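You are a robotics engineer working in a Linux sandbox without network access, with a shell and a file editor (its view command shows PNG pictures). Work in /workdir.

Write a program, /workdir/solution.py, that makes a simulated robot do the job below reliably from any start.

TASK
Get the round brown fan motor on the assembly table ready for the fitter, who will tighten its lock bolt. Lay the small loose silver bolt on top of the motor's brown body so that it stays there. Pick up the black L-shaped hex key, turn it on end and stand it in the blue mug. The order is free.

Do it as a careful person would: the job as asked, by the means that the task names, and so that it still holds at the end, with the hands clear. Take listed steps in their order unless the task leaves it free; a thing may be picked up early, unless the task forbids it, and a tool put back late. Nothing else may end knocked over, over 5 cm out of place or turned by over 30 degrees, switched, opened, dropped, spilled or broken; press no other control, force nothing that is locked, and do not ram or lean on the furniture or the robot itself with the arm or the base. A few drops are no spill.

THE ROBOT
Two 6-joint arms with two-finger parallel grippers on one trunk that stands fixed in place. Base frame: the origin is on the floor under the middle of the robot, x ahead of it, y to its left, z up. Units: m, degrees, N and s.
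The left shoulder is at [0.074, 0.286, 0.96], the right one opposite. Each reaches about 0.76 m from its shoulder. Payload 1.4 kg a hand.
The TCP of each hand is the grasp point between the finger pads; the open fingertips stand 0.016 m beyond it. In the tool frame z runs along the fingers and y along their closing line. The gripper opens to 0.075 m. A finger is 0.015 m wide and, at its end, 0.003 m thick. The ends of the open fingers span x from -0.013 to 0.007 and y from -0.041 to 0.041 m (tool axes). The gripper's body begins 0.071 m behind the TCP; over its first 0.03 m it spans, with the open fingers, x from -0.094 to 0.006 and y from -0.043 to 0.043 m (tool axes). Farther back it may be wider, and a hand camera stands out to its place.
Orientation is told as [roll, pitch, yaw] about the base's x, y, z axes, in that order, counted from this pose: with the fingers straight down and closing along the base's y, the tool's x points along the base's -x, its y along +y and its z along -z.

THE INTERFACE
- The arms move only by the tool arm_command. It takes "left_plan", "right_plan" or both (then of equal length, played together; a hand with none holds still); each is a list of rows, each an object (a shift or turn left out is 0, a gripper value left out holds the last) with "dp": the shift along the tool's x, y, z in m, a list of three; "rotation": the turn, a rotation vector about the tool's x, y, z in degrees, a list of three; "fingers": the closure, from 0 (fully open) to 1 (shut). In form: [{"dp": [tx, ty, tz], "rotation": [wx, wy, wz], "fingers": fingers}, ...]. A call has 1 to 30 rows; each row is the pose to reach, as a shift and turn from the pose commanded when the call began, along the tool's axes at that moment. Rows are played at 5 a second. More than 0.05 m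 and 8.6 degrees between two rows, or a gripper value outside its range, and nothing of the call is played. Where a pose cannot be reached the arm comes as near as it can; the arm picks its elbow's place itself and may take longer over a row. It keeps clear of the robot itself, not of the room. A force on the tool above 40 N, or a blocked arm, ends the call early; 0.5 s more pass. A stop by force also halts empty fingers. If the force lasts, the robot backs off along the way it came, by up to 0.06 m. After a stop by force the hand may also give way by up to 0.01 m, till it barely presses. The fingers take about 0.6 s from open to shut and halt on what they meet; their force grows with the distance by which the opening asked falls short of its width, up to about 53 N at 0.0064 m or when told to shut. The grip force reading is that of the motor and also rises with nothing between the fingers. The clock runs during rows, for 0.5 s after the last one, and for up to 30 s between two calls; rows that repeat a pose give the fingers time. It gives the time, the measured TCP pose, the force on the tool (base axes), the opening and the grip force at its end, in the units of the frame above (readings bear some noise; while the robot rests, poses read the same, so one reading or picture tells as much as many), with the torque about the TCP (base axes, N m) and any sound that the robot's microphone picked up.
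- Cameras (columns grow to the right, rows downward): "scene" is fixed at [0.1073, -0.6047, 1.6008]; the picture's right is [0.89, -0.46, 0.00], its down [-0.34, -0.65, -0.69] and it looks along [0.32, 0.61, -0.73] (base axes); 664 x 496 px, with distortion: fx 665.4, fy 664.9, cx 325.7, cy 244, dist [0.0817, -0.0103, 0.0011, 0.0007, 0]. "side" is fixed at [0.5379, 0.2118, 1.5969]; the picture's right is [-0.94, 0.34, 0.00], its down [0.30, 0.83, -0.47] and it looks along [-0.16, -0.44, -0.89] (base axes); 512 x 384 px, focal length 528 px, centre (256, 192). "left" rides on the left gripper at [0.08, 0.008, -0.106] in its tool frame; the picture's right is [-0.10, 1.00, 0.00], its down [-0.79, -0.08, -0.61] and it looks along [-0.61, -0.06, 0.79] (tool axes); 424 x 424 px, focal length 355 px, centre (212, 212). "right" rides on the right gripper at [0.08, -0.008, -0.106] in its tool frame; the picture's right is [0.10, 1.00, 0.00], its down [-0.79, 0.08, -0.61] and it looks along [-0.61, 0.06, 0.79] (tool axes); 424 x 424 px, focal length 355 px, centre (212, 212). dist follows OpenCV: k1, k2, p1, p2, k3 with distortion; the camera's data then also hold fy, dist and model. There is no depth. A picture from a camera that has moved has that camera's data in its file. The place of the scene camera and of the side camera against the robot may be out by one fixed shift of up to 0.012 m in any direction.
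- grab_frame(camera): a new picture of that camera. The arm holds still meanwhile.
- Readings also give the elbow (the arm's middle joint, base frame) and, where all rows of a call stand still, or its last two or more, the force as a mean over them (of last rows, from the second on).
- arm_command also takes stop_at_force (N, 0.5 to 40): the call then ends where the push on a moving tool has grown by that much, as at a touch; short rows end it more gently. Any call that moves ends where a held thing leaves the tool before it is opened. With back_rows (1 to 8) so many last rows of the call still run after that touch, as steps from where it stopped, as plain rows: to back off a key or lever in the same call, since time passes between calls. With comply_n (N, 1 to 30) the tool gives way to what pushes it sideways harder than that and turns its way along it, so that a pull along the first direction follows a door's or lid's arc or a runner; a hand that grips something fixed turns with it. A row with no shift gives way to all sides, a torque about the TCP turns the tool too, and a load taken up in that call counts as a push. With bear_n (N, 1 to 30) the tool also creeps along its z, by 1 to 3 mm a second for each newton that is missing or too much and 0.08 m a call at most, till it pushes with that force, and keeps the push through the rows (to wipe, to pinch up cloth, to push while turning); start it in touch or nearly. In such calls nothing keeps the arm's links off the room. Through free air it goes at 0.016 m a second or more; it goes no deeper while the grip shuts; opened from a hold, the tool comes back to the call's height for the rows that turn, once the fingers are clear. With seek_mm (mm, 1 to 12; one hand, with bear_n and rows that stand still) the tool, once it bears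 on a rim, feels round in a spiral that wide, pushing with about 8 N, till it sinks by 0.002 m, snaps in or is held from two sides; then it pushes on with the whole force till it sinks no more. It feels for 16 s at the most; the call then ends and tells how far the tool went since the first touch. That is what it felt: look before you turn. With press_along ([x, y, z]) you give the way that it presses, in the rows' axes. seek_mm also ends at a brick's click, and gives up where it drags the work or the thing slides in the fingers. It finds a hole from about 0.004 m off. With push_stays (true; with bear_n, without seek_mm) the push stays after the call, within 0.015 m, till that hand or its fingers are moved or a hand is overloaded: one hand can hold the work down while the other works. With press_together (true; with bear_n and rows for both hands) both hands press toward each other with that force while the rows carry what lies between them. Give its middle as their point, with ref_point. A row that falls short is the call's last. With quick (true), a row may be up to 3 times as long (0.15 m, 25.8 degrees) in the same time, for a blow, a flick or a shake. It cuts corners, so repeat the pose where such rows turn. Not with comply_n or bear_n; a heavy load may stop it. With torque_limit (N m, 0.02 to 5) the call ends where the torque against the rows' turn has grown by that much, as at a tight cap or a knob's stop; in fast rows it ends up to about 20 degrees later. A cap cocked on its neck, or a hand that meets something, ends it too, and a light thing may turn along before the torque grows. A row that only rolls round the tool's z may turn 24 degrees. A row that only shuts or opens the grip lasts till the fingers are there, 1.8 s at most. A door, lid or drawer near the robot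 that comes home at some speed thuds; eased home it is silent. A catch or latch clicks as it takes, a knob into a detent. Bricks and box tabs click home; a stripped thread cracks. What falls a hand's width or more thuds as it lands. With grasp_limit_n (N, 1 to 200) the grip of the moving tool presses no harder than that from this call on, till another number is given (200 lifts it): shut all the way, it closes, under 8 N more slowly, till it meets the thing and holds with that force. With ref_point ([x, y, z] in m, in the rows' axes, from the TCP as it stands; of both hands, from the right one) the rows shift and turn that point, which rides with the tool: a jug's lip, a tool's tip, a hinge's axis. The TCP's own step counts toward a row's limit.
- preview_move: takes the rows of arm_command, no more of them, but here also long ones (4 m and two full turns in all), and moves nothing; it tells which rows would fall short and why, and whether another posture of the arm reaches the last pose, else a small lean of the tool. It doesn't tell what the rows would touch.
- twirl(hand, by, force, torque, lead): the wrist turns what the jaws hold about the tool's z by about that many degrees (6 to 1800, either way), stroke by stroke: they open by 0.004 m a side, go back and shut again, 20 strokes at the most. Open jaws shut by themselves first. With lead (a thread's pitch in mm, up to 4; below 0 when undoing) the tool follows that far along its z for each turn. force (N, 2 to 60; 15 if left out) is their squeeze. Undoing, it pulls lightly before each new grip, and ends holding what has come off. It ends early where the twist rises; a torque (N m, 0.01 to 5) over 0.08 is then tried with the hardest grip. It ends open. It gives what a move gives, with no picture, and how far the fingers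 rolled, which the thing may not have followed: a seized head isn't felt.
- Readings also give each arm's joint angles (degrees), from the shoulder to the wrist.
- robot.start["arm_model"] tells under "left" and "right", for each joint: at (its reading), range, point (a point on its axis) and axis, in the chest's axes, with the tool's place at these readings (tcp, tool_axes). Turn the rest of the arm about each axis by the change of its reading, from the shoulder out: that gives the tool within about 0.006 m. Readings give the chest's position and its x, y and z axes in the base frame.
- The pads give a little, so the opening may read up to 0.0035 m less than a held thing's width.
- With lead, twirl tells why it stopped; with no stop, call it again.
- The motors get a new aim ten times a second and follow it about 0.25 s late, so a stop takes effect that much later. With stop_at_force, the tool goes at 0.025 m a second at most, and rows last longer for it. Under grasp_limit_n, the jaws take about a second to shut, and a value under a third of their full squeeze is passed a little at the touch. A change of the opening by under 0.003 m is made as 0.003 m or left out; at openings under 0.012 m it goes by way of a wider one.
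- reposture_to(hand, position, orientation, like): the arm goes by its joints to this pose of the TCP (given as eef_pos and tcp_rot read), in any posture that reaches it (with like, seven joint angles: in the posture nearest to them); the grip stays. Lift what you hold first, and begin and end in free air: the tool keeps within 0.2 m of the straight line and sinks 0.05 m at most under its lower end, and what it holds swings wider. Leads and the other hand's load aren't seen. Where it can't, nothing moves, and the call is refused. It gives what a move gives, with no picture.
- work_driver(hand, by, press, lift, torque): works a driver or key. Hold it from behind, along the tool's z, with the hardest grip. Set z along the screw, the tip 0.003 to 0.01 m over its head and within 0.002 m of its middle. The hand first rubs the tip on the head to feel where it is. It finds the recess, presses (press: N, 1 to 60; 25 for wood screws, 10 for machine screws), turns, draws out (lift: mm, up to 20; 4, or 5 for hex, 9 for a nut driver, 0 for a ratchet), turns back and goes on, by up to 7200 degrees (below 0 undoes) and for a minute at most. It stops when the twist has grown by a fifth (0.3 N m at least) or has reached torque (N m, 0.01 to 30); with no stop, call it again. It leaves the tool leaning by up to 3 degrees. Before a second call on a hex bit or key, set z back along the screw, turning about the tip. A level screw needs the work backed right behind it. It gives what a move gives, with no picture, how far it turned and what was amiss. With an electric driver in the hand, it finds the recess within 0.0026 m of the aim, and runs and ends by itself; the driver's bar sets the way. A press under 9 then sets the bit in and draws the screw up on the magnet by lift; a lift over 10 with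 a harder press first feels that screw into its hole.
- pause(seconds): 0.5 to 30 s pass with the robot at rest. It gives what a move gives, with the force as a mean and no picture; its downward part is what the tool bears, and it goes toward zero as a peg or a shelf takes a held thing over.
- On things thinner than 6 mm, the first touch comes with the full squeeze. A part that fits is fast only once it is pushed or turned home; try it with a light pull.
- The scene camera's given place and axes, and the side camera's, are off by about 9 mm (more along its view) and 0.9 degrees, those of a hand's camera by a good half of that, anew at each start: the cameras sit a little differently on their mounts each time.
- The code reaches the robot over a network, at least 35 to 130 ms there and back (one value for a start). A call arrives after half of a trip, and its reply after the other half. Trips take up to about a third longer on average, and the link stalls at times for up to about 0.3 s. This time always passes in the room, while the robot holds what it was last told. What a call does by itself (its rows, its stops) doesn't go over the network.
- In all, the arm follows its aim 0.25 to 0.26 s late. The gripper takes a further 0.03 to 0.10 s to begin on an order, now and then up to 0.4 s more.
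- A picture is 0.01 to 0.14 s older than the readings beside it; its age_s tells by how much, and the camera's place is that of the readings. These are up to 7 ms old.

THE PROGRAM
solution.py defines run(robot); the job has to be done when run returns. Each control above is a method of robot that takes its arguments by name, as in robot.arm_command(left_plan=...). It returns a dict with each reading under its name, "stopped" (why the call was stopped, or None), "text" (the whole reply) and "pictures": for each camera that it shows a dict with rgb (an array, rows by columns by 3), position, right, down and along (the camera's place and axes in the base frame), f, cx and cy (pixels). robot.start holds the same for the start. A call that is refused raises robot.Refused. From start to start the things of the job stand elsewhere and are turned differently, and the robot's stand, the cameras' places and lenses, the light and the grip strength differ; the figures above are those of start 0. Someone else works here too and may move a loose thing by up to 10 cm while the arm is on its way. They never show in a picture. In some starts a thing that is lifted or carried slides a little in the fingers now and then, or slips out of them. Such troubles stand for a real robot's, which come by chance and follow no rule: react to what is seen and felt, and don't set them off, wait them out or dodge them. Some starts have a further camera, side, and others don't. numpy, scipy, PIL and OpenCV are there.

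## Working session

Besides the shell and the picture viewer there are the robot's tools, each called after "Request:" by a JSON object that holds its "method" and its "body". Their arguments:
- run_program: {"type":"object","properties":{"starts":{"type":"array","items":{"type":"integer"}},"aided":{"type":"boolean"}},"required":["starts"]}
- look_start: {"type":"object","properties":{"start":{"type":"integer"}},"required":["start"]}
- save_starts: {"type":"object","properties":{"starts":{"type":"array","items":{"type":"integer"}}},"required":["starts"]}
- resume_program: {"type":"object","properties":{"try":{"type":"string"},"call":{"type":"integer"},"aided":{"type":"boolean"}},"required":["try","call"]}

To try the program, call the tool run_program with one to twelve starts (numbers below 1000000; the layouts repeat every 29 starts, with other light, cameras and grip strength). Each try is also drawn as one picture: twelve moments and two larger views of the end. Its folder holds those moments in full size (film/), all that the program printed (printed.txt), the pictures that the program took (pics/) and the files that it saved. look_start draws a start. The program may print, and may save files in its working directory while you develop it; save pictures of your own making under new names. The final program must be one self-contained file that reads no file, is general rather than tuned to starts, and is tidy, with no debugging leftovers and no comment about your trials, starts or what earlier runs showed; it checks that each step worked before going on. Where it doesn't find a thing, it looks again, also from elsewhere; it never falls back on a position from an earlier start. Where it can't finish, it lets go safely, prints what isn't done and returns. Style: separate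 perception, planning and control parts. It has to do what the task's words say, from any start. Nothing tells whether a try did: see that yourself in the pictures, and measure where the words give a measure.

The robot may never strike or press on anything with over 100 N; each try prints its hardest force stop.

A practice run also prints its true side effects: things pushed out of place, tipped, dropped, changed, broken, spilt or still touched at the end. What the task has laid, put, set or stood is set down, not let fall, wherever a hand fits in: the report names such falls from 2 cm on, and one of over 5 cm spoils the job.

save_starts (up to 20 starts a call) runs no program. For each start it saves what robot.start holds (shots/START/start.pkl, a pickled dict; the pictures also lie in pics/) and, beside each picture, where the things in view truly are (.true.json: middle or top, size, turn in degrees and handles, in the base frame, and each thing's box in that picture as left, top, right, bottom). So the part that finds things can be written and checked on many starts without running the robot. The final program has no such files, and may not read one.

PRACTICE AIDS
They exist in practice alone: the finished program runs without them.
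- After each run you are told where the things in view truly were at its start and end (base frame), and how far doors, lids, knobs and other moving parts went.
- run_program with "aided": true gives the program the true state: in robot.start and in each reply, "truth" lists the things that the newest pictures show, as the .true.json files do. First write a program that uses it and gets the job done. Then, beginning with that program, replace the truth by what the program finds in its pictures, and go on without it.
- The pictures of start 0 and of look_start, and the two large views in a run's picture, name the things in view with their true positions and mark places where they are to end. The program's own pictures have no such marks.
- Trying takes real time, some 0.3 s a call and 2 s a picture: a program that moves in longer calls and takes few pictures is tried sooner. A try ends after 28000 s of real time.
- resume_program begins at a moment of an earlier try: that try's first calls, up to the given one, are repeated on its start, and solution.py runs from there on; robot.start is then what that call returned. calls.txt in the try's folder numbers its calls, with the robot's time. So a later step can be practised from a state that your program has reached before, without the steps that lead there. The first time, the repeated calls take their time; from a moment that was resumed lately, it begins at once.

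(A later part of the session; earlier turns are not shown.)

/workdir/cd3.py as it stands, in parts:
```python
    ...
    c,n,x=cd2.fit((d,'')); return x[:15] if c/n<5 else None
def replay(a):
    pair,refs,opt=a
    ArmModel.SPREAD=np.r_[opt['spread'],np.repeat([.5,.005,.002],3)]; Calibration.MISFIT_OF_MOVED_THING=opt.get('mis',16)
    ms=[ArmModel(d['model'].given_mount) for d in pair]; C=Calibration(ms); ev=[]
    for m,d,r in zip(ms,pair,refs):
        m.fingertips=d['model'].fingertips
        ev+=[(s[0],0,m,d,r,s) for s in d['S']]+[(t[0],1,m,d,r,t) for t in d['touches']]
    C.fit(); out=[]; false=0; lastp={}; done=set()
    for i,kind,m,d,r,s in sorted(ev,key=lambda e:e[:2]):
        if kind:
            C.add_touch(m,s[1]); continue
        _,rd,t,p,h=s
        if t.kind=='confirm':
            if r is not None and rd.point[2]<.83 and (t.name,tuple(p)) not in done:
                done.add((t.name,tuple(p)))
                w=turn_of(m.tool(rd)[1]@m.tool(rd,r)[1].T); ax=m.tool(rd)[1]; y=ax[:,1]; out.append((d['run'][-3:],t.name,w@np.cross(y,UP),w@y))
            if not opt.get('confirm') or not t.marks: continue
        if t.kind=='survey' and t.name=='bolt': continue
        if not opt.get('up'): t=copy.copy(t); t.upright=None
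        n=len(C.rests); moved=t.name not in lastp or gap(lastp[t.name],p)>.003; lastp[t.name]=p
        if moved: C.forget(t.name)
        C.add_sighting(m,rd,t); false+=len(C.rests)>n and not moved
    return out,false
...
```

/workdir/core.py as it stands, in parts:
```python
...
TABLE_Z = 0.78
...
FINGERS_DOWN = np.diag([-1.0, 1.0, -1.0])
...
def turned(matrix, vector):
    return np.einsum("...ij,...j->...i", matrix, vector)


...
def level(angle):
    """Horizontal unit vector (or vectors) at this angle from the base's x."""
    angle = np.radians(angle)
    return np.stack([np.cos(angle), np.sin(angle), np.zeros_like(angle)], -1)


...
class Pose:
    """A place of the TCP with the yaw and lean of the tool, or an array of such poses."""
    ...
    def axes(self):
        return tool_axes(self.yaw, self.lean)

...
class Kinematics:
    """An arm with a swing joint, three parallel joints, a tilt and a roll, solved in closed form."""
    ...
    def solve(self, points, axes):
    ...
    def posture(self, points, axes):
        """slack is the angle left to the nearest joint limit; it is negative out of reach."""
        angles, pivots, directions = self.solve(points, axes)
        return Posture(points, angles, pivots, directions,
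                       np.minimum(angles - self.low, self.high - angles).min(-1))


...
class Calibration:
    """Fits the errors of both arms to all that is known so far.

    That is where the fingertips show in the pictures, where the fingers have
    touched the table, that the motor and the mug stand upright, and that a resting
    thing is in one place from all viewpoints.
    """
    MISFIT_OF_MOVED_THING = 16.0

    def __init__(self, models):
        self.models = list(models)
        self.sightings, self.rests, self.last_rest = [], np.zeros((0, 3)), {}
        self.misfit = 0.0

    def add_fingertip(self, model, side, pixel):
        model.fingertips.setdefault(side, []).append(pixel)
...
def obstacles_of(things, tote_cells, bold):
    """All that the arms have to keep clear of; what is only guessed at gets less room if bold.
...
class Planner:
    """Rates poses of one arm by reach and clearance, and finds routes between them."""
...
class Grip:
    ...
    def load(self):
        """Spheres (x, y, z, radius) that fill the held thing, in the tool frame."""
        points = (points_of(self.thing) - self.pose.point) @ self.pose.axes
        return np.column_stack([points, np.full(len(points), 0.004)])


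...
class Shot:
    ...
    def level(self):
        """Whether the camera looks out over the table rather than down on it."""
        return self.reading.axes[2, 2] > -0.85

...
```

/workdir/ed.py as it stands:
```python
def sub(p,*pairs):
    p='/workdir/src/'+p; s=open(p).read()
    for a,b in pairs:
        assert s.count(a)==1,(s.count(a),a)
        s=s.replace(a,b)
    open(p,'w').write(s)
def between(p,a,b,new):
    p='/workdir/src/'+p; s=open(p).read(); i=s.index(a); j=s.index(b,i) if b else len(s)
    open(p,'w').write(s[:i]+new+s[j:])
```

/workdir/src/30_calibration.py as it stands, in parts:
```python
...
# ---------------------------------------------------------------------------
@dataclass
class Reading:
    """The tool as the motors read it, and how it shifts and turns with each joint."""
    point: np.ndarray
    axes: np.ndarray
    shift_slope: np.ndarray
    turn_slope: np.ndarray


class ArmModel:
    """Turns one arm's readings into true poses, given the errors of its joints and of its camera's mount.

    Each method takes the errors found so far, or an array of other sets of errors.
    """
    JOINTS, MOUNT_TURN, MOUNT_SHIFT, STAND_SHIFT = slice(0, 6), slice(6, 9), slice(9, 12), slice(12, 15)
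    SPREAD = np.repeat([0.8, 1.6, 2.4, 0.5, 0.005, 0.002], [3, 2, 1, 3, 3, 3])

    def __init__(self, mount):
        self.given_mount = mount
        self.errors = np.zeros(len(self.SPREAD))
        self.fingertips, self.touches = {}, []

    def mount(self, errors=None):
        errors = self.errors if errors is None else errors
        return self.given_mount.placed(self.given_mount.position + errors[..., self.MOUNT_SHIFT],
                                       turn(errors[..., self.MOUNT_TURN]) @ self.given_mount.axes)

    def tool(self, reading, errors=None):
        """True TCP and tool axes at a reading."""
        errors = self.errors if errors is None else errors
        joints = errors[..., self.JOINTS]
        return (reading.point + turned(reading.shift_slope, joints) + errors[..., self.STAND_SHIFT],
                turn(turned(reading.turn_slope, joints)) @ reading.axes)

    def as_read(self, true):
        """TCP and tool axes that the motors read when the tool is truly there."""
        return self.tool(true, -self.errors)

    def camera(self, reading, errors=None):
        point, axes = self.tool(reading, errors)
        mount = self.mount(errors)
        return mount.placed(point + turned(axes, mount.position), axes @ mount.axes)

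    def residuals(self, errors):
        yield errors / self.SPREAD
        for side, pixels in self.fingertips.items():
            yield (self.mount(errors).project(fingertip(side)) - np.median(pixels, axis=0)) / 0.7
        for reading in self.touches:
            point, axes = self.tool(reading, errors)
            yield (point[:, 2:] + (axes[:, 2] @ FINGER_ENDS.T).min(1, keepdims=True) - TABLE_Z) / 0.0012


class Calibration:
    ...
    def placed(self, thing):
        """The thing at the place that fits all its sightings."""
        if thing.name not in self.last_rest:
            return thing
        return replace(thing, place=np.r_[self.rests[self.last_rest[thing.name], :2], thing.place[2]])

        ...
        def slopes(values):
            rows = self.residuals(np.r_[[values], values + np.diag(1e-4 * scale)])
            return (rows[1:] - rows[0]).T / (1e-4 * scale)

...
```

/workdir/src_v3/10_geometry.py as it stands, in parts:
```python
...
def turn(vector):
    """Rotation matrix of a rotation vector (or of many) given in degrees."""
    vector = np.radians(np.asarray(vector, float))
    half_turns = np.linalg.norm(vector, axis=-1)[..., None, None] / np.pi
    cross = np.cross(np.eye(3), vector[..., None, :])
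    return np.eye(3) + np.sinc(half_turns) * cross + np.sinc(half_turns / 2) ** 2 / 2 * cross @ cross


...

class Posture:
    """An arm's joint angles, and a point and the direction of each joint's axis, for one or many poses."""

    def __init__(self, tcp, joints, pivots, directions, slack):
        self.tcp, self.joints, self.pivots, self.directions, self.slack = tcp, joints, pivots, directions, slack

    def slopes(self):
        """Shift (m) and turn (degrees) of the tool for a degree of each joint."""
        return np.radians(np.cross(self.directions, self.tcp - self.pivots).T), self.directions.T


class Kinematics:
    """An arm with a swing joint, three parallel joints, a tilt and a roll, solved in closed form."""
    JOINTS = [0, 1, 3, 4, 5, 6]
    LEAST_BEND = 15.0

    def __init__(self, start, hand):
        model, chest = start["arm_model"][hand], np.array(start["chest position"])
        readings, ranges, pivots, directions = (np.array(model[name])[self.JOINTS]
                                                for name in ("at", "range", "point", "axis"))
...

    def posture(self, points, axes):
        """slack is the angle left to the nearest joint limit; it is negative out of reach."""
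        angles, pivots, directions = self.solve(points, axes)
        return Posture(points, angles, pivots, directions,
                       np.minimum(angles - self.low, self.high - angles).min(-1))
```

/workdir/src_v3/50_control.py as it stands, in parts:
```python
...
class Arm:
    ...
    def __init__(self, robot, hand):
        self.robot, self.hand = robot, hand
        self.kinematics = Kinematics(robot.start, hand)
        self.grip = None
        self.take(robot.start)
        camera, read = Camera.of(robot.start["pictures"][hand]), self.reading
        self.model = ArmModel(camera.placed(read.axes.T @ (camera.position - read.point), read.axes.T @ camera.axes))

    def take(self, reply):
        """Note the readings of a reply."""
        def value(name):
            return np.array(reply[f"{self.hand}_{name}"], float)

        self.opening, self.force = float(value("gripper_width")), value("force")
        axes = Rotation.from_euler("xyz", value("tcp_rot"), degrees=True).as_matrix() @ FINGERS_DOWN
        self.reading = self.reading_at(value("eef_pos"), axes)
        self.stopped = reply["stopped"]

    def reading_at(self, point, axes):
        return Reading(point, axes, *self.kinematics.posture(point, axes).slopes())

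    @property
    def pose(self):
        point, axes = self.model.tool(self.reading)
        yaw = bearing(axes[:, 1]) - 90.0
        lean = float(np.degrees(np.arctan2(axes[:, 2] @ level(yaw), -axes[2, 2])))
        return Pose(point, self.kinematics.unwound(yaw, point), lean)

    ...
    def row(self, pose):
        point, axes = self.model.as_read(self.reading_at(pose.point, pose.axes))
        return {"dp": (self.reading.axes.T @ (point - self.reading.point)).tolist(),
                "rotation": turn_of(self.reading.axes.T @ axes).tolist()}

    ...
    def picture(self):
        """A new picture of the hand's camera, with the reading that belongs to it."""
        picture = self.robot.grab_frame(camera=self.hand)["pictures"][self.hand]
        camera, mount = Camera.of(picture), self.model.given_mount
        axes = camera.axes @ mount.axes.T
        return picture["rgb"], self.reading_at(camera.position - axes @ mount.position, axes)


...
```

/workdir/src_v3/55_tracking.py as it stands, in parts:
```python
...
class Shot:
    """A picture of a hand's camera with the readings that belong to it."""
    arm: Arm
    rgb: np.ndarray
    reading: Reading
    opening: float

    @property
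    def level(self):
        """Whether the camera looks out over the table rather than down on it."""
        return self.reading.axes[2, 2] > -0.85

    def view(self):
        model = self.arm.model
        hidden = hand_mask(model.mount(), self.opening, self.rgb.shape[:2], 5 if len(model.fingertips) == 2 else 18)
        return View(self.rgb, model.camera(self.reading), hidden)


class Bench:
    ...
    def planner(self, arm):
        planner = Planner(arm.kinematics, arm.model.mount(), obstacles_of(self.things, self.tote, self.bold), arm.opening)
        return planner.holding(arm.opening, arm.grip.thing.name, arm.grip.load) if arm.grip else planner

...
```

```bash
cd /workdir && cat cd2.py cd1.py cov3.py
```

```text
import pickle,sys
from core import *
from multiprocessing import Pool
np.set_printoptions(precision=2,suppress=True,linewidth=200)
D=[d for d in pickle.load(open('caldata.pkl','rb')) if len(d['S'])>=6]
def torque(kin,rd):
    P=kin.posture(rd.point,rd.axes); pv,dr=P.pivots,P.directions
    hand=rd.point+rd.axes@[-.025,0,-.11]
    masses=[((pv[1]+pv[2])/2,1.5,1),((pv[2]+pv[3])/2,1.0,2),(pv[4],.45,3),(hand,.9,5)]
    return np.array([sum(m*9.81*np.cross(c-pv[j],-UP)@dr[j] for c,m,last in masses if last>=j) for j in range(6)])
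def feats(d,i,rd,kin):
    t=torque(kin,rd); sg=np.array([1,-1,1,1,-1,1.])
    return t,d['dirs'][i]
def fit(a):
    d,var=a; m=d['model']; kin=d['kin']
    S=[(rd,t,p,h,*feats(d,i,rd,kin)) for i,rd,t,p,h in d['S'] if t.marks]
    T=[(rd,*feats(d,i,rd,kin)) for i,rd in d['touches']]
    spread=np.r_[np.r_[2,6,8,8,4,6,m.SPREAD[6:]],np.array([1e-6,.2,.3,1,1,1])*('f' in var)+1e-6,np.array([.5]*6)*('b' in var)+1e-6,np.array([1e-6,1e-6,1e-6,1,1,1])*('s' in var)+1e-6]
    def err(E,t,dr):
        e=E[:,:15].copy(); e[:,:6]+=E[:,15:21]*t+E[:,21:27]*dr+E[:,27:33]*np.tanh(t/.05); return e
    def R(E):
        out=[E/spread]
        for side,px in m.fingertips.items(): out.append((m.mount(E[:,:15]).project(fingertip(side))-np.median(px,0))/.7)
        for rd,t,dr in T:
            p,ax=m.tool(rd,err(E,t,dr)); tips=np.array([[x,y,TIP_Z] for x in TIP_X for y in (0,)])
            out.append((p[:,2:]+(ax[:,2]@tips.T).min(1,keepdims=True)-TABLE_Z)/.0012)
        for rd,th,p,h,t,dr in S:
            cam=m.camera(rd,err(E,t,dr)); place=np.r_[p[:2],TABLE_Z+REST_HEIGHT[th.name]]
            for own,px in th.marks: out.append((cam.project(place+turn([0,0,h or 0])@own)-px)/2)
            if th.distance: out.append((np.linalg.norm(place+th.marks[0][0]-cam.position,axis=1,keepdims=True)/th.distance-1)/.015)
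            if th.upright: out.append(np.degrees(cam.axes@th.upright[0])[:,:2]/np.hypot(.6,.5*th.upright[1]))
        return np.concatenate(out,1)
    def J(x):
        r=R(np.r_[[x],x+np.diag(1e-4*spread)]); return (r[1:]-r[0]).T/(1e-4*spread)
    r=least_squares(lambda x:R(x[None])[0],np.zeros(33),J,x_scale=spread,loss='huber',f_scale=2.5,max_nfev=30)
    return 2*r.cost,len(r.fun)-33,r.x
if __name__=='__main__':
    for var in('','f','b','s','fb','fbs'):
        with Pool(2) as p: O=p.map(fit,[(d,var) for d in D])
        c=np.array([o[0] for o in O]); n=np.array([o[1] for o in O]); X=np.array([o[2] for o in O])
        print(repr(var),'cost/n',(c.sum()/n.sum()).round(2),'pcts',np.percentile(c/n,[10,50,90,100]))
        print('  off',X[:,:6].mean(0),X[:,:6].std(0))
        for k,nm in((15,'f'),(21,'b'),(27,'s')):
            if nm in var: print('  ',nm,X[:,k:k+6].mean(0),X[:,k:k+6].std(0))
        if var=='': print([(d['run'][-3:],d['hand'][0],round(x,1)) for d,x in zip(D,c/n) if x>1.6])
"collect calibration data of aided runs"
import glob,pickle,cal,os
from core import *
from multiprocessing import Pool
def one(a):
    run,hand=a
    arm,S=cal.data(run,hand)
    log=pickle.load(open(f'runs/{run}/log.pkl','rb'))
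    q=np.array(log[0][2][hand+'_joint angles'])[Kinematics.JOINTS]; d=np.zeros(6); dirs=[]; qs=[]; F=[]
    for n,k,o in log:
        if hand+'_joint angles' in o:
            q2=np.array(o[hand+'_joint angles'])[Kinematics.JOINTS]; d=np.clip(d+(q2-q)/1.0,-1,1); q=q2
        dirs.append(d); qs.append(q)
    touches=[]
    for i,(n,k,o) in enumerate(log[:-1]):
        if 'bear_n' in k and hand+'_plan' in k and log[i+1][0]=='grab_frame' and o[hand+'_eef_pos'][2]<.83:
            arm.take(o); touches.append((i,arm.reading))
    # the call of each survey picture
    pics=[i for i,(n,k,o) in enumerate(log) if k.get('camera')==hand]
    P={}
    for i in pics:
        j=i
        while hand+'_eef_pos' not in log[j][2]: j-=1
        P[i]=np.array(log[j][2][hand+'_eef_pos'])
    S=[(min([j for j in pics if j<=s[0]],key=lambda j:np.linalg.norm(P[j]-s[1].point)),*s[1:]) for s in S]
    return dict(run=run,hand=hand,model=arm.model,kin=arm.kinematics,S=S,touches=touches,dirs=np.array(dirs),qs=np.array(qs))
if __name__=='__main__':
    runs=[r[5:] for r in sorted(glob.glob('runs/01[679]_*')+glob.glob('runs/02*'))]
    with Pool(2) as p: D=p.map(one,[(r,h) for r in runs for h in('left','right')])
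    pickle.dump(D,open('caldata.pkl','wb')); print(len(D),sum(len(d['S']) for d in D))
from cov2 import *
from multiprocessing import Pool
from collections import Counter
def scene(seed):
    rng=np.random.default_rng(seed); l=seed%29; th,tote=world(l); edge=th['post'].place[0]-.29
    for _ in range(200):
        t={n:replace(x) for n,x in th.items()}; who=rng.choice(['key','bolt','motor','mug'])
        for n in('key','bolt'):
            m=middle_of(t[n]); h=rng.uniform(-180,180); t[n]=replace(t[n],heading=h,place=m-(n=='key')*KEY_LONG/2*level(h))
        t[who].place=t[who].place+rng.uniform(.05,.1)*level(rng.uniform(0,360))
        O=[o for o in obstacles_of(t,tote,True) if o.name not in('table','handle','shaft')]; ok=True
        for n in('key','bolt','motor','mug'):
            P=points_of(t[n]) if n in('key','bolt') else t[n].place+ring(.073 if n=='motor' else .043,.003,16)
            ok&=P[:,0].min()>edge+.02 and min(o.distance(P).min() for o in O if o.name!=n)>(.015 if n in('key','bolt') else .0)
        if ok: return l,t,tote,who
    return l,th,tote,'-'
def go(seed):
    l,t,tote,who=scene(seed); k=solve(l,t,tote,'key','mug'); t2=dict(t); t2.pop('key'); b=solve(l,t2,tote,'bolt','motor')
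    for n,r in(('key',k),('bolt',b)):
        if 'NONE' in r or 'then -9' in r: print(seed,l,who,n,r,{n:(middle_of(x)[:2].round(2).tolist(),round(x.heading or 0)) for n,x in t.items()},flush=True)
    return [n+' '+('NONE' if 'NONE' in r else 'B'*r.startswith('B')+('shift' if 'SHIFT' in r else 'direct')) for n,r in(('key',k),('bolt',b))]
if __name__=='__main__':
    with Pool(2) as p: R=p.map(go,range(int(sys.argv[1]),int(sys.argv[2])),4)
    print(sorted(Counter(sum(R,[])).items()))
```

```bash
cd /workdir && cat > e.py <<'EOF'
from ed import *
sub('30_calibration.py',
('''    Each method takes the errors found so far, or an array of other sets of errors.
    """''','''    The joints may be out by some degrees each, but together they shift the TCP little in the usual
    working pose. Each method takes the errors found so far, or an array of other sets of errors.
    """'''),
('''    SPREAD = np.repeat([0.8, 1.6, 2.4, 0.5, 0.005, 0.002], [3, 2, 1, 3, 3, 3])

    def __init__(self, mount):
        self.given_mount = mount
''','''    SPREAD = np.r_[1.0, 2.5, 4.0, 5.0, 1.6, 2.5, np.repeat([0.5, 0.005, 0.002], 3)]
    USUAL_SHIFT = 0.004

    def __init__(self, mount, usual):
        self.given_mount, self.usual = mount, usual
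'''),
('''        yield errors / self.SPREAD
''','''        yield errors / self.SPREAD
        yield turned(self.usual.shift_slope, errors[..., self.JOINTS]) / self.USUAL_SHIFT
'''))
sub('50_control.py',
('''        self.model = ArmModel(camera.placed(read.axes.T @ (camera.position - read.point), read.axes.T @ camera.axes))
''','''        usual = Pose(np.r_[(self.kinematics.base + 0.4 * level(0.0))[:2], TABLE_Z + 0.02], 0.0, 10.0)
        self.model = ArmModel(camera.placed(read.axes.T @ (camera.position - read.point), read.axes.T @ camera.axes),
                              self.reading_at(usual.point, usual.axes))
'''))
EOF
python3 e.py && python3 build.py dev && python3 - <<'EOF'
import re
s=open('/workdir/cd3.py').read()
s=s.replace("ms=[ArmModel(d['model'].given_mount) for d in pair]","ArmModel.USUAL_SHIFT=opt.get('us',1.); ms=[ArmModel(d['model'].given_mount,usual(d['kin'])) for d in pair]")
s=s.replace("def replay(a):","def usual(k):\n    u=Pose(np.r_[(k.base+.4*level(0.))[:2],.8],0.,10.); return Reading(u.point,u.axes,*k.posture(u.point,u.axes).slopes())\ndef replay(a):")
open('/workdir/cd3.py','w').write(s)
EOF
export OMP_NUM_THREADS=1; time python3 cd3.py "[dict(spread=[.8,.8,.8,1.6,1.6,2.4],mis=16,up=1),dict(spread=[1,2.5,4,5,1.6,2.5],mis=16,up=1,us=.004),dict(spread=[1,2.5,4,5,1.6,2.5],mis=30,up=1,us=.004),dict(spread=[1,2.5,4,5,1.6,2.5],mis=30,up=1,us=.0025),dict(spread=[1,2.5,4,5,1.6,2.5],mis=30,up=1,us=.006),dict(spread=[.8,1.6,2.5,4,1.6,2.5],mis=30,up=1,us=.004)]"
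```

```text
{'spread': [0.8, 0.8, 0.8, 1.6, 1.6, 2.4], 'mis': 16, 'up': 1} n 101 roll [0.3 0.9 3.2] pitch [0.2 0.9 2.9] false moves 12 [('238', 'b', -3.2, 1.3), ('238', 'b', 0.5, -2.9), ('238', 'b', -3.2, 1.1)]
{'spread': [1, 2.5, 4, 5, 1.6, 2.5], 'mis': 16, 'up': 1, 'us': 0.004} n 101 roll [0.2 0.8 2.3] pitch [0.2 0.7 1.8] false moves 10 []
{'spread': [1, 2.5, 4, 5, 1.6, 2.5], 'mis': 30, 'up': 1, 'us': 0.004} n 101 roll [0.2 0.8 2.3] pitch [0.1 0.6 1.7] false moves 0 []
{'spread': [1, 2.5, 4, 5, 1.6, 2.5], 'mis': 30, 'up': 1, 'us': 0.0025} n 101 roll [0.2 0.7 2. ] pitch [0.2 0.7 1.7] false moves 0 []
{'spread': [1, 2.5, 4, 5, 1.6, 2.5], 'mis': 30, 'up': 1, 'us': 0.006} n 101 roll [0.2 0.8 2.5] pitch [0.1 0.7 1.8] false moves 0 []
{'spread': [0.8, 1.6, 2.5, 4, 1.6, 2.5], 'mis': 30, 'up': 1, 'us': 0.004} n 101 roll [0.2 0.9 3.3] pitch [0.2 0.6 1.9] false moves 0 [('238', 'b', -3.2, 0.4), ('238', 'b', -3.3, 1.4)]
real	1m35.189s
user	2m44.011s
sys	0m0.377s
```

```bash
cd /workdir && cat > e.py <<'EOF'
from ed import *
sub('30_calibration.py',('USUAL_SHIFT = 0.004','USUAL_SHIFT = 0.003'),('MISFIT_OF_MOVED_THING = 16.0','MISFIT_OF_MOVED_THING = 30.0'))
EOF
python3 e.py; python3 build.py dev; ls -d runs/020*238*; grep -v "^ " runs/020_start238/trace.txt | cut -c1-170 | sed 's/  */ /g' | tail -50; cat lg.py; python3 - <<'EOF'
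import pickle,core,numpy as np
from core import *
np.set_printoptions(precision=1,suppress=True)
log=pickle.load(open('runs/020_start238/log.pkl','rb'))
for h in('left','right'):
    k=Kinematics(log[0][2],h); print(k.low,k.high, np.array(log[0][2]['arm_model'][h]['range']).tolist())
EOF
```

```text
runs/020_start238
166 confirm bolt [ 0.572 -0.16 0.784] h-7 s0.92 err[12. -3. 0.] shift [-0.7 -2.1 0. ]
166 along 2.9 bolt
167 SETBACK the right hand closed to 0.0118 m
170 SETBACK the right arm fell short
173 SETBACK the right arm fell short
176 MISS right (0.582 -0.161 0.901 y85 l26) (0.575 -0.163 0.858 y85 l25)
179 glance right motor [ 0.523 -0.023 0.782] h0 s0.61 err[ 6. -1. 2.] (0.439 -0.072 0.961 y31 l19) mis52 n11 t2
181 glance right bolt [ 0.607 -0.157 0.784] h-9 s1.00 err[10. -8. 0.] (0.526 -0.174 0.915 y15 l17) mis52 n12 t2
181 post [0.664 0.32 0.78 ] h0 s1.62
183 glance right bolt [ 0.609 -0.156 0.784] h-9 s1.00 err[12. -7. 0.] (0.556 -0.170 0.897 y14 l20) mis52 n12 t2
185 glance right bolt [ 0.601 -0.149 0.784] h-8 s0.95 err[4. 0. 0.] (0.606 -0.158 0.832 y-10 l30) mis52 n13 t2
189 lower (0.596 -0.148 0.797 y-8 l30) miss [ 2.6 1.6 49.3]
190 confirm bolt [ 0.6 -0.15 0.784] h-8 s0.95 err[ 3. -1. 0.] shift [-0.8 -1.7 0. ]
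194 lower (0.595 -0.150 0.797 y-8 l30) miss [-0.7 0.2 6.4]
196 feel True miss [0.7 0.4 1.4] F [2.8 1.4 5.1] w 0.026
197 confirm bolt [ 0.594 -0.15 0.784] h-7 s0.95 err[-3. -1. 0.] shift [-5.9 0.8 0. ]
203 lower (0.588 -0.149 0.797 y-7 l30) miss [-0. 0.5 7.2]
205 feel True miss [-1. 0.3 -0.1] F [-3.2 -1.1 4.8] w 0.026
206 confirm bolt [ 0.59 -0.147 0.784] h-7 s0.95 err[-7. 2. 0.] shift [-3.9 2.4 0. ]
206 along 2.6 bolt
207 closed right bolt 0.0097 rev 1 worth 0.83 (0.587 -0.147 0.797 y-7 l30)
214 lower (0.545 -0.202 0.797 y20 l30) miss [-0.9 -0.2 5.5]
216 feel True miss [ 4.1 0.8 -3.4] F [-1.9 -0.1 5. ] w 0.0092
220 laid on table bolt (0.545 -0.202 0.797 y20 l30)
222 glance right motor [ 0.523 -0.024 0.781] h0 s0.61 err[ 6. -2. 1.] (0.438 -0.074 0.966 y31 l20) mis55 n13 t2
224 glance right bolt [ 0.577 -0.204 0.784] h22 s0.92 err[14. -8. 0.] (0.521 -0.206 0.918 y12 l11) mis54 n14 t2
224 post [0.664 0.32 0.78 ] h0 s1.62
227 glance right bolt [ 0.574 -0.191 0.784] h24 s1.00 err[11. 5. 0.] (0.562 -0.187 0.834 y121 l0) mis54 n15 t2
230 lower (0.574 -0.189 0.796 y114 l-10) miss [ 1.3 1. 38.5]
231 confirm bolt [ 0.578 -0.187 0.784] h25 s1.00 err[15. 9. 0.] shift [3.3 3.3 0. ]
235 lower (0.577 -0.186 0.796 y115 l-10) miss [-0.2 -0.1 6.9]
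236 feel True miss [-1.2 -0.1 6. ] F [5.8 2.1 3.4] w 0.0598
237 confirm bolt [ 0.577 -0.188 0.784] h26 s1.00 err[14. 8. 0.] shift [-4.2 -0.4 0. ]
237 along -1.0 bolt
238 closed right bolt 0.0349 rev 1 worth -0.05 (0.577 -0.188 0.799 y116 l-9)
241 SETBACK the right arm fell short
243 SETBACK the right arm fell short
245 SETBACK the right arm fell short
247 SETBACK the right arm fell short
249 SETBACK the right arm fell short
251 SETBACK the right arm fell short
253 SETBACK the right arm fell short
255 SETBACK the right arm fell short
257 SETBACK the right arm fell short
259 SETBACK the right arm fell short
261 SETBACK the right arm fell short
263 SETBACK the right arm fell short
265 SETBACK the right arm fell short
267 SETBACK the right arm fell short
267 cpu 34
import pickle,sys,numpy as np,lib
log=pickle.load(open(sys.argv[1]+'/log.pkl','rb')); h=sys.argv[2]; a,b=int(sys.argv[3]),int(sys.argv[4])
prev=None
for i,(n,k,o) in enumerate(log):
    if h+'_eef_pos' not in o:
        if a<=i<=b: print(i,n,k)
        continue
    p=np.array(o[h+'_eef_pos']); R=lib.rot_from_reading(o[h+'_tcp_rot'])
    if a<=i<=b and prev is not None and h+'_plan' in k:
        r=k[h+'_plan']; d=prev[1]@np.array(r[-1].get('dp',[0,0,0]))
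        print(i,len(r),'cmd',(d*1e3).round(1),'got',((p-prev[0])*1e3).round(1),'z',p[2],'F',o[h+'_force'],'w',o[h+'_gripper_width'],(o['stopped'] or '')[:60],{x:y for x,y in k.items() if 'plan' not in x} or '')
    prev=(p,R)
[-173.  -178.    15.   -74.2  -88.  -118. ] [148.   28.  161.2 101.8  88.  118. ] [[-148.0, 173.0], [-88.0, 118.0], [0.0, 0.0], [2.0, 175.0], [-88.0, 88.0], [2.0, 178.0], [-118.0, 118.0]]
[-148.  -178.    15.   -74.2  -88.  -118. ] [173.   28.  161.3 101.8  88.  118. ] [[-148.0, 173.0], [-88.0, 118.0], [0.0, 0.0], [2.0, 175.0], [-88.0, 88.0], [2.0, 178.0], [-118.0, 118.0]]
```

```bash
cd /workdir && python3 - <<'EOF'
import pickle,core,numpy as np
from core import *
np.set_printoptions(precision=1,suppress=True)
log=pickle.load(open('runs/020_start238/log.pkl','rb'))
h='right'; k=Kinematics(log[0][2],h)
for i in list(range(160,177))+list(range(225,246)):
    n,kw,o=log[i]
    if h+'_eef_pos' not in o: continue
    ax=Rotation.from_euler('xyz',o[h+'_tcp_rot'],degrees=True).as_matrix()@FINGERS_DOWN
    a=k.solve(np.array(o[h+'_eef_pos']),ax)[0]
    ex=[ (x,str(o[x])[:150]) for x in o if 'reach' in x]
    print(i,np.array(o[h+'_eef_pos'])*1e3,np.array(o[h+'_joint angles']),a,len(kw.get(h+'_plan',[])),ex)
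EOF
```

```text
160 [ 580.  -156.9  841.3] [ 11.1  65.2   0.   36.2  68.8  62.4 -70.3] [ 11.1 -24.9  22.8  82.3  27.6 -70.3] 1 []
161 [ 578.1 -157.7  824.8] [ 11.1  64.5   0.   41.2  64.7  62.4 -70.2] [ 11.  -25.6  27.8  78.2  27.6 -70.2] 1 []
162 [ 584.1 -158.   833.2] [ 10.9  64.6   0.   39.4  65.2  62.4 -70.8] [ 10.9 -25.4  25.7  79.   27.6 -70.9] 1 []
163 [ 584.4 -157.   820.9] [ 11.1  65.3   0.   40.7  63.4  62.6 -70.7] [ 11.1 -24.6  26.9  77.1  27.4 -70.7] 2 []
164 [ 584.3 -157.2  811.7] [ 11.   65.5   0.   42.5  61.4  62.5 -70.7] [ 11.  -24.5  28.7  75.1  27.5 -70.8] 5 []
165 [ 584.4 -157.1  811.5] [ 11.   65.5   0.   42.5  61.3  62.5 -70.7] [ 11.  -24.6  29.   74.9  27.5 -70.7] 5 []
167 [ 594.6 -157.5  815.4] [ 10.7  65.    0.   43.   58.8  62.4 -70.8] [ 10.8 -25.   29.3  72.5  27.5 -70.8] 2 []
168 [ 592.8 -157.2  813.6] [ 10.8  64.9   0.   43.5  58.7  62.5 -70.8] [ 10.9 -25.2  30.   72.3  27.5 -70.7] 2 []
169 [ 590.4 -158.5  852. ] [ 10.6  74.6   0.   15.1  80.1  62.1 -70.8] [ 10.7 -16.    2.7  93.2  27.9 -70.8] 10 [('right hand out of reach, approached as far as the arm can', "row 5 (row 5: the arm can't take that pose from this posture; short by 0.011 m and 0.0 degrees)")]
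170 [ 590.2 -158.2  854.4] [ 10.7  74.6   0.   14.6  80.5  62.1 -70.8] [ 10.7 -16.    2.1  93.6  27.9 -70.8] 7 [('right hand out of reach, approached as far as the arm can', "row 2 (row 2: the arm can't take that pose from this posture; short by 0.009 m and 0.0 degrees)")]
171 [ 590.6 -157.6  855.7] [ 10.7  74.5   0.   14.6  80.4  62.  -70.5] [ 10.7 -16.3   2.5  93.3  28.  -70.4] 2 []
172 [ 590.3 -157.6  855.6] [ 10.7  74.4   0.   14.8  80.4  62.  -70.5] [ 10.7 -15.6   1.1  94.1  28.  -70.5] 6 [('right hand out of reach, approached as far as the arm can', "row 1 (row 1: the arm can't take that pose from this posture; short by 0.007 m and 0.0 degrees)")]
173 [ 588.7 -157.5  856.8] [ 10.7  74.2   0.   14.9  80.6  62.  -70.1] [ 10.8 -17.1   3.8  93.   27.9 -70. ] 6 [('right hand out of reach, approached as far as the arm can', "row 2 (row 2: the arm can't take that pose from this posture; short by 0.01 m and 0.0 degrees)")]
174 [ 588.9 -156.4  858. ] [ 10.8  74.1   0.   14.9  80.6  61.9 -69.8] [ 10.8 -16.3   1.9  93.9  28.1 -69.8] 2 []
175 [ 587.2 -157.1  862. ] [ 10.8  73.6   0.   14.8  81.2  62.  -69.5] [ 10.8 -17.8   3.9  93.4  28.  -69.5] 6 [('right hand out of reach, approached as far as the arm can', "row 2 (row 2: the arm can't take that pose from this posture; short by 0.011 m and 0.0 degrees)")]
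176 [ 581.9 -158.2  872.2] [ 10.8  73.3   0.   13.1  83.8  62.  -69.3] [ 10.8 -17.    0.   97.3  28.  -69.4] 6 [('right hand out of reach, approached as far as the arm can', "row 2 (row 2: the arm can't take that pose from this posture; short by 0.009 m and 0.0 degrees)")]
225 [ 464.2 -210.4  920.1] [11.  29.5  0.  80.2 56.9 86.9  2.5] [ 11.  -60.5  66.5  70.6   3.    2.5] 2 []
226 [ 570.2 -181.2  843.3] [  16.6   57.6    0.    50.1   67.8   86.2 -102.1] [  16.6  -32.5   36.5   81.4    3.8 -102. ] 16 []
228 [ 569.1 -181.3  840.2] [  16.6   57.6    0.    50.7   67.4   86.3 -102.1] [  16.7  -32.4   37.    81.1    3.7 -102.1] 2 []
229 [ 579.9 -184.   864.4] [ 19.4  65.    0.   32.8  78.1  96.6 -92.5] [ 19.4 -25.1  19.3  91.7  -6.6 -92.5] 2 []
230 [ 582.4 -182.9  842.6] [ 19.4  65.5   0.   36.7  73.4  96.6 -92.2] [ 19.4 -24.5  23.   87.1  -6.6 -92.1] 3 []
232 [ 581.6 -183.4  833.4] [ 19.4  66.9   0.   36.2  73.5  96.9 -92.3] [ 19.4 -23.2  22.7  87.1  -6.9 -92.3] 1 []
233 [ 586.7 -179.4  827. ] [ 19.6  67.3   0.   36.8  71.3  96.9 -92.7] [ 19.7 -22.7  23.2  84.9  -6.9 -92.7] 1 []
234 [ 584.  -180.7  813.4] [ 19.6  68.    0.   38.5  69.9  96.8 -92.6] [ 19.6 -21.9  24.5  83.7  -6.9 -92.6] 1 []
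235 [ 584.8 -180.6  811. ] [ 19.6  67.8   0.   39.4  68.8  96.9 -92.9] [ 19.6 -22.2  25.7  82.6  -6.8 -92.9] 1 []
236 [ 583.8 -180.6  810. ] [ 19.7  67.2   0.   41.   67.7  97.2 -92.8] [ 19.7 -23.   27.6  81.2  -7.1 -92.8] 5 []
238 [ 585.2 -179.8  810. ] [ 19.7  67.6   0.   40.2  68.   97.1 -92.8] [ 19.7 -22.4  26.5  81.7  -7.1 -92.8] 2 []
239 [ 596.7 -176.5  866.6] [ 19.6  70.7   0.   21.4  80.9  97.  -93.1] [ 19.6 -19.5   8.1  94.4  -7.  -93. ] 4 []
240 [ 602.1 -174.5  867.3] [ 19.6  72.    0.   18.6  81.   96.8 -92.5] [ 19.6 -17.5   3.9  95.2  -6.8 -92.4] 14 [('right hand out of reach, approached as far as the arm can', 'row 1 (row 1: joint 4 at its end (1 is at the shoulder); short by 0.011 m and 7.0 degrees)')]
241 [ 602.2 -173.2  868.4] [ 19.7  72.    0.   18.5  80.9  96.8 -92. ] [ 19.7 -17.7   4.2  94.9  -6.9 -92. ] 14 [('right hand out of reach, approached as far as the arm can', 'row 1 (row 1: joint 4 at its end (1 is at the shoulder); short by 0.013 m and 8.0 degrees)')]
242 [ 591.7 -176.7  854.9] [ 19.7  71.5   0.   22.3  80.9  96.8 -92. ] [ 19.7 -18.9   9.3  94.2  -6.8 -92. ] 9 [('right hand out of reach, approached as far as the arm can', 'row 1 (row 1: joint 4 at its end (1 is at the shoulder); short by 0.012 m and 5.0 degrees)')]
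243 [ 591.9 -177.2  857. ] [ 19.6  71.1   0.   22.4  80.9  96.6 -92. ] [ 19.6 -18.7   8.4  94.8  -6.6 -92. ] 10 [('right hand out of reach, approached as far as the arm can', 'row 1 (row 1: joint 4 at its end (1 is at the shoulder); short by 0.012 m and 2.0 degrees)')]
244 [ 602.  -173.2  868.7] [ 19.7  72.    0.   18.4  81.   96.7 -92. ] [ 19.7 -17.9   4.4  94.9  -6.7 -92. ] 9 [('right hand out of reach, approached as far as the arm can', 'row 1 (row 1: joint 4 at its end (1 is at the shoulder); short by 0.014 m and 2.0 degrees)')]
245 [ 602.1 -173.2  868.8] [ 19.7  72.    0.   18.4  81.   96.7 -92. ] [ 19.7 -17.5   3.7  95.3  -6.7 -92.1] 9 [('right hand out of reach, approached as far as the arm can', 'row 1 (row 1: joint 4 at its end (1 is at the shoulder); short by 0.012 m and 5.0 degrees)')]
```

```bash
cd /workdir && cp -r src src_v4 && cat cal.py cov2.py && cat > e.py <<'EOF'
from ed import *
between('10_geometry.py','class Posture:','class Kinematics:','''@dataclass
class Posture:
    """TCP and tool axes with a point and the direction of each joint's axis, for one pose or many.

    slack is the angle left to the nearest joint limit; it is negative out of reach.
    """
    point: np.ndarray
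    axes: np.ndarray
    pivots: np.ndarray
    directions: np.ndarray
    slack: float

    def with_joints_turned(self, angles):
        """TCP and tool axes after each joint has turned on by its angle; there may be many sets of angles."""
        point, axes = self.point, self.axes
        for pivot, rotation in zip(self.pivots[::-1], np.moveaxis(turn(angles[..., None] * self.directions), -3, 0)[::-1]):
            point, axes = pivot + turned(rotation, point - pivot), rotation @ axes
        return point, axes


''')
between('10_geometry.py','    def posture(self, points, axes):',None,'''    def posture(self, points, axes):
        angles, pivots, directions = self.solve(points, axes)
        return Posture(points, axes, pivots, directions, np.minimum(angles - self.low, self.high - angles).min(-1))

    def offset(self, errors):
        """The arm whose joints truly stand this much beyond their readings."""
        other = copy(self)
        other.low, other.high = self.low + errors, self.high + errors
        other.low[2] = max(other.low[2], self.LEAST_BEND)
        return other
''')
between('30_calibration.py','@dataclass\nclass Reading:','class ArmModel:','')
sub('30_calibration.py',
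('''        joints = errors[..., self.JOINTS]
        return (reading.point + turned(reading.shift_slope, joints) + errors[..., self.STAND_SHIFT],
                turn(turned(reading.turn_slope, joints)) @ reading.axes)
''','''        point, axes = reading.with_joints_turned(errors[..., self.JOINTS])
        return point + errors[..., self.STAND_SHIFT], axes
'''),
('yield turned(self.usual.shift_slope, errors[..., self.JOINTS]) / self.USUAL_SHIFT','yield (self.tool(self.usual, errors)[0] - self.usual.point) / self.USUAL_SHIFT'),
("Turns one arm's readings into true poses,","Turns one arm's postures as read into true poses,"))
sub('50_control.py',
('''                              self.reading_at(usual.point, usual.axes))''','''                              self.kinematics.posture(usual.point, usual.axes))'''),
('self.reading = self.reading_at(value("eef_pos"), axes)','self.reading = self.kinematics.posture(value("eef_pos"), axes)'),
('''    def reading_at(self, point, axes):
        return Reading(point, axes, *self.kinematics.posture(point, axes).slopes())

''',''),
('self.model.as_read(self.reading_at(pose.point, pose.axes))','self.model.as_read(self.kinematics.posture(pose.point, pose.axes))'),
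('self.reading_at(camera.position - axes @ mount.position, axes)','self.kinematics.posture(camera.position - axes @ mount.position, axes)'))
sub('55_tracking.py',('    reading: Reading','    reading: Posture'),
('''        planner = Planner(arm.kinematics, arm.model.mount(), obstacles_of(self.things, self.tote, self.bold), arm.opening)
''','''        planner = Planner(arm.kinematics.offset(arm.model.errors[ArmModel.JOINTS]), arm.model.mount(),
                          obstacles_of(self.things, self.tote, self.bold), arm.opening)
'''))
EOF
python3 e.py; python3 build.py dev; grep -n "reading_at\|Reading(" *.py | grep -v "^core\|^solution"
```

```text
"cal.py run hand: refit the arm model offline, with and without the true places"
import sys,pickle,sv,lib
from core import *
np.set_printoptions(precision=1,suppress=True,linewidth=200)
def data(run,hand,upto=999):
    log=pickle.load(open(f'runs/{run}/log.pkl','rb'))
    class R: start=log[0][2]
    arm=Arm(R,hand); out=[]
    for d in sv.shots(run):
        if d['hand']!=hand or d['i']>upto: continue
        rd=arm.reading_at(*d['read']); v=sv.view(d)
        if d['opening']>.074:
            for s in(-1,1):
                px=find_fingertip(d['rgb'],arm.model.given_mount,s)
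                if px is not None: arm.model.fingertips.setdefault(s,[]).append(px)
        for n in (('motor','mug','key','bolt') if d['name']=='survey' else (d['name'],) if d['name'] in FINDERS else ()):
            if n not in d['truth']: continue
            p,h=d['truth'][n]
            t=FINDERS[n](v,p,.06) if not d.get('confirm') else (d['found'] and follow(v,Thing(n,d['found'][0],d['found'][1],d['near'][2],1.)))
            if t and t.score>.55 and gap(t.place,p)<.045:
                t.kind='confirm' if d.get('confirm') else 'survey' if d['name']=='survey' else 'glance'; out.append((d['i'],rd,t,p,h))
    for i,(n,k,o) in enumerate(log[:upto]):
        if 'bear_n' in k.keys() and hand+'_plan' in k and log[i+1][0]=='grab_frame' and o[hand+'_eef_pos'][2]<.83:
            arm.take(o); arm.model.touches.append(arm.reading)
    return arm,out
def res(model,e,S):
    rows=[]
    for i,rd,t,p,h in S:
        cam=model.camera(rd,e); place=np.r_[p[:2],TABLE_Z+REST_HEIGHT[t.name]]
        r=[cam.project(place+turn([0,0,h or 0])@own)-px for own,px in t.marks]
        if t.distance: r.append([(np.linalg.norm(place+t.marks[0][0]-cam.position)/t.distance-1)*133])
        rows.append(np.concatenate(r) if r else np.zeros(0))
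    return rows
if __name__=='__main__':
    arm,S=data(sys.argv[1],sys.argv[2],int(sys.argv[3]) if len(sys.argv)>3 else 999); m=arm.model
    f=lambda e:np.concatenate([x.ravel() for x in m.residuals(e[None])]+[r/2 for r in res(m,e,S)])
    r=least_squares(f,m.errors,x_scale=m.SPREAD,loss='huber',f_scale=2.5); e=r.x
    print('cost',2*r.cost,e*np.r_[[1]*9,[1e3]*6]); print([x.ravel() for x in m.residuals(e[None])][1:])
    for s,x in zip(S,res(m,e,S)): print(s[0],s[2].name,x,arm.kinematics.posture(s[1].point,s[1].axes).joints.round(0))
from ds import *
import time,sys,os
from tp import nominal
PT=pickle.load(open('post.pkl','rb'))
def world(l):
    th=true(l); p,t=PT[l]; p=p.copy(); p[0]=max(p[0],.553); th['post']=Thing('post',p); return th,t
def planners(l,th,tote,bold=False):
    st=lib.load(l); ob=obstacles_of(th,tote,bold)
    return {h:Planner(Kinematics(st,h),nominal(st,h),ob,.075) for h in('left','right')}
def bare(th):
    return np.column_stack(combinations(np.arange(max(th['post'].place[0]-.265,.32),.7,.005),np.arange(-.5,.35,.005),[.78]))
def solve(l,th,tote,name,holder):
    for bold in(False,True):
        PP=planners(l,th,tote,bold); G={h:plan_grip(P,th[name],th[holder]) for h,P in PP.items()}
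        h=max(G,key=lambda h:G[h].worth if G[h] else -9); g=G[h]; s='B'*bold
        if g: s+=f'{h[0]} {g.worth:5.2f} {g.pose.lean:3.0f}>{SEATS[name](PP[h],th[holder],g)[0].lean:2.0f}'
        if g and g.worth>.2: return s
        W=[plan_grip(P,th[name],th[holder],True) for P in PP.values()]; ideal=max([w.worth for w in W if w],default=-9)
        if g and g.worth>ideal-.7: return s+f' ideal {ideal:.2f}'
        sh=plan_shift(PP,th[name],th[holder],bare(th))
        if sh:
            t2=dict(th); t2[name]=sh[3]; w=max((x.worth for P in planners(l,t2,tote,bold).values() if (x:=plan_grip(P,sh[3],th[holder]))),default=-9)
            return s+f' SHIFT {sh[0][0]} w{sh[1].worth:.2f} l{sh[1].pose.lean:.0f} d{gap(sh[2].point,sh[1].pose.point):.2f} t{sh[2].yaw-sh[1].pose.yaw:.0f} then {w:.2f}'
        if g: return s+' noshift'
    return f'NONE ideal {ideal:.2f}'
if __name__=='__main__':
  for l in map(int,sys.argv[1:] or range(29)):
    th,tote=world(l); t0=time.time(); k=solve(l,th,tote,'key','mug'); th.pop('key')
    print(f'{l:2d} bolt',solve(l,th,tote,'bolt','motor'),'| key',k,f'({time.time()-t0:.0f}s)')
cal.py:11:        rd=arm.reading_at(*d['read']); v=sv.view(d)
cd3.py:11:    u=Pose(np.r_[(k.base+.4*level(0.))[:2],.8],0.,10.); return Reading(u.point,u.axes,*k.posture(u.point,u.axes).slopes())
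d1.py:8:    P=Pose(np.r_[(K.base+.4*level(0))[:2],.80],0.,10.); rd=Reading(P.point,P.axes,*K.posture(P.point,P.axes).slopes())
e.py:45:('''                              self.reading_at(usual.point, usual.axes))''','''                              self.kinematics.posture(usual.point, usual.axes))'''),
e.py:46:('self.reading = self.reading_at(value("eef_pos"), axes)','self.reading = self.kinematics.posture(value("eef_pos"), axes)'),
e.py:47:('''    def reading_at(self, point, axes):
e.py:48:        return Reading(point, axes, *self.kinematics.posture(point, axes).slopes())
e.py:51:('self.model.as_read(self.reading_at(pose.point, pose.axes))','self.model.as_read(self.kinematics.posture(pose.point, pose.axes))'),
e.py:52:('self.reading_at(camera.position - axes @ mount.position, axes)','self.kinematics.posture(camera.position - axes @ mount.position, axes)'))
replay.py:10:        def pic(arm=arm,it=it): d=next(it); return d['rgb'],arm.reading_at(*d['read'])
sag2.py:9:    return Reading(p,R,*po.slopes()),F
```

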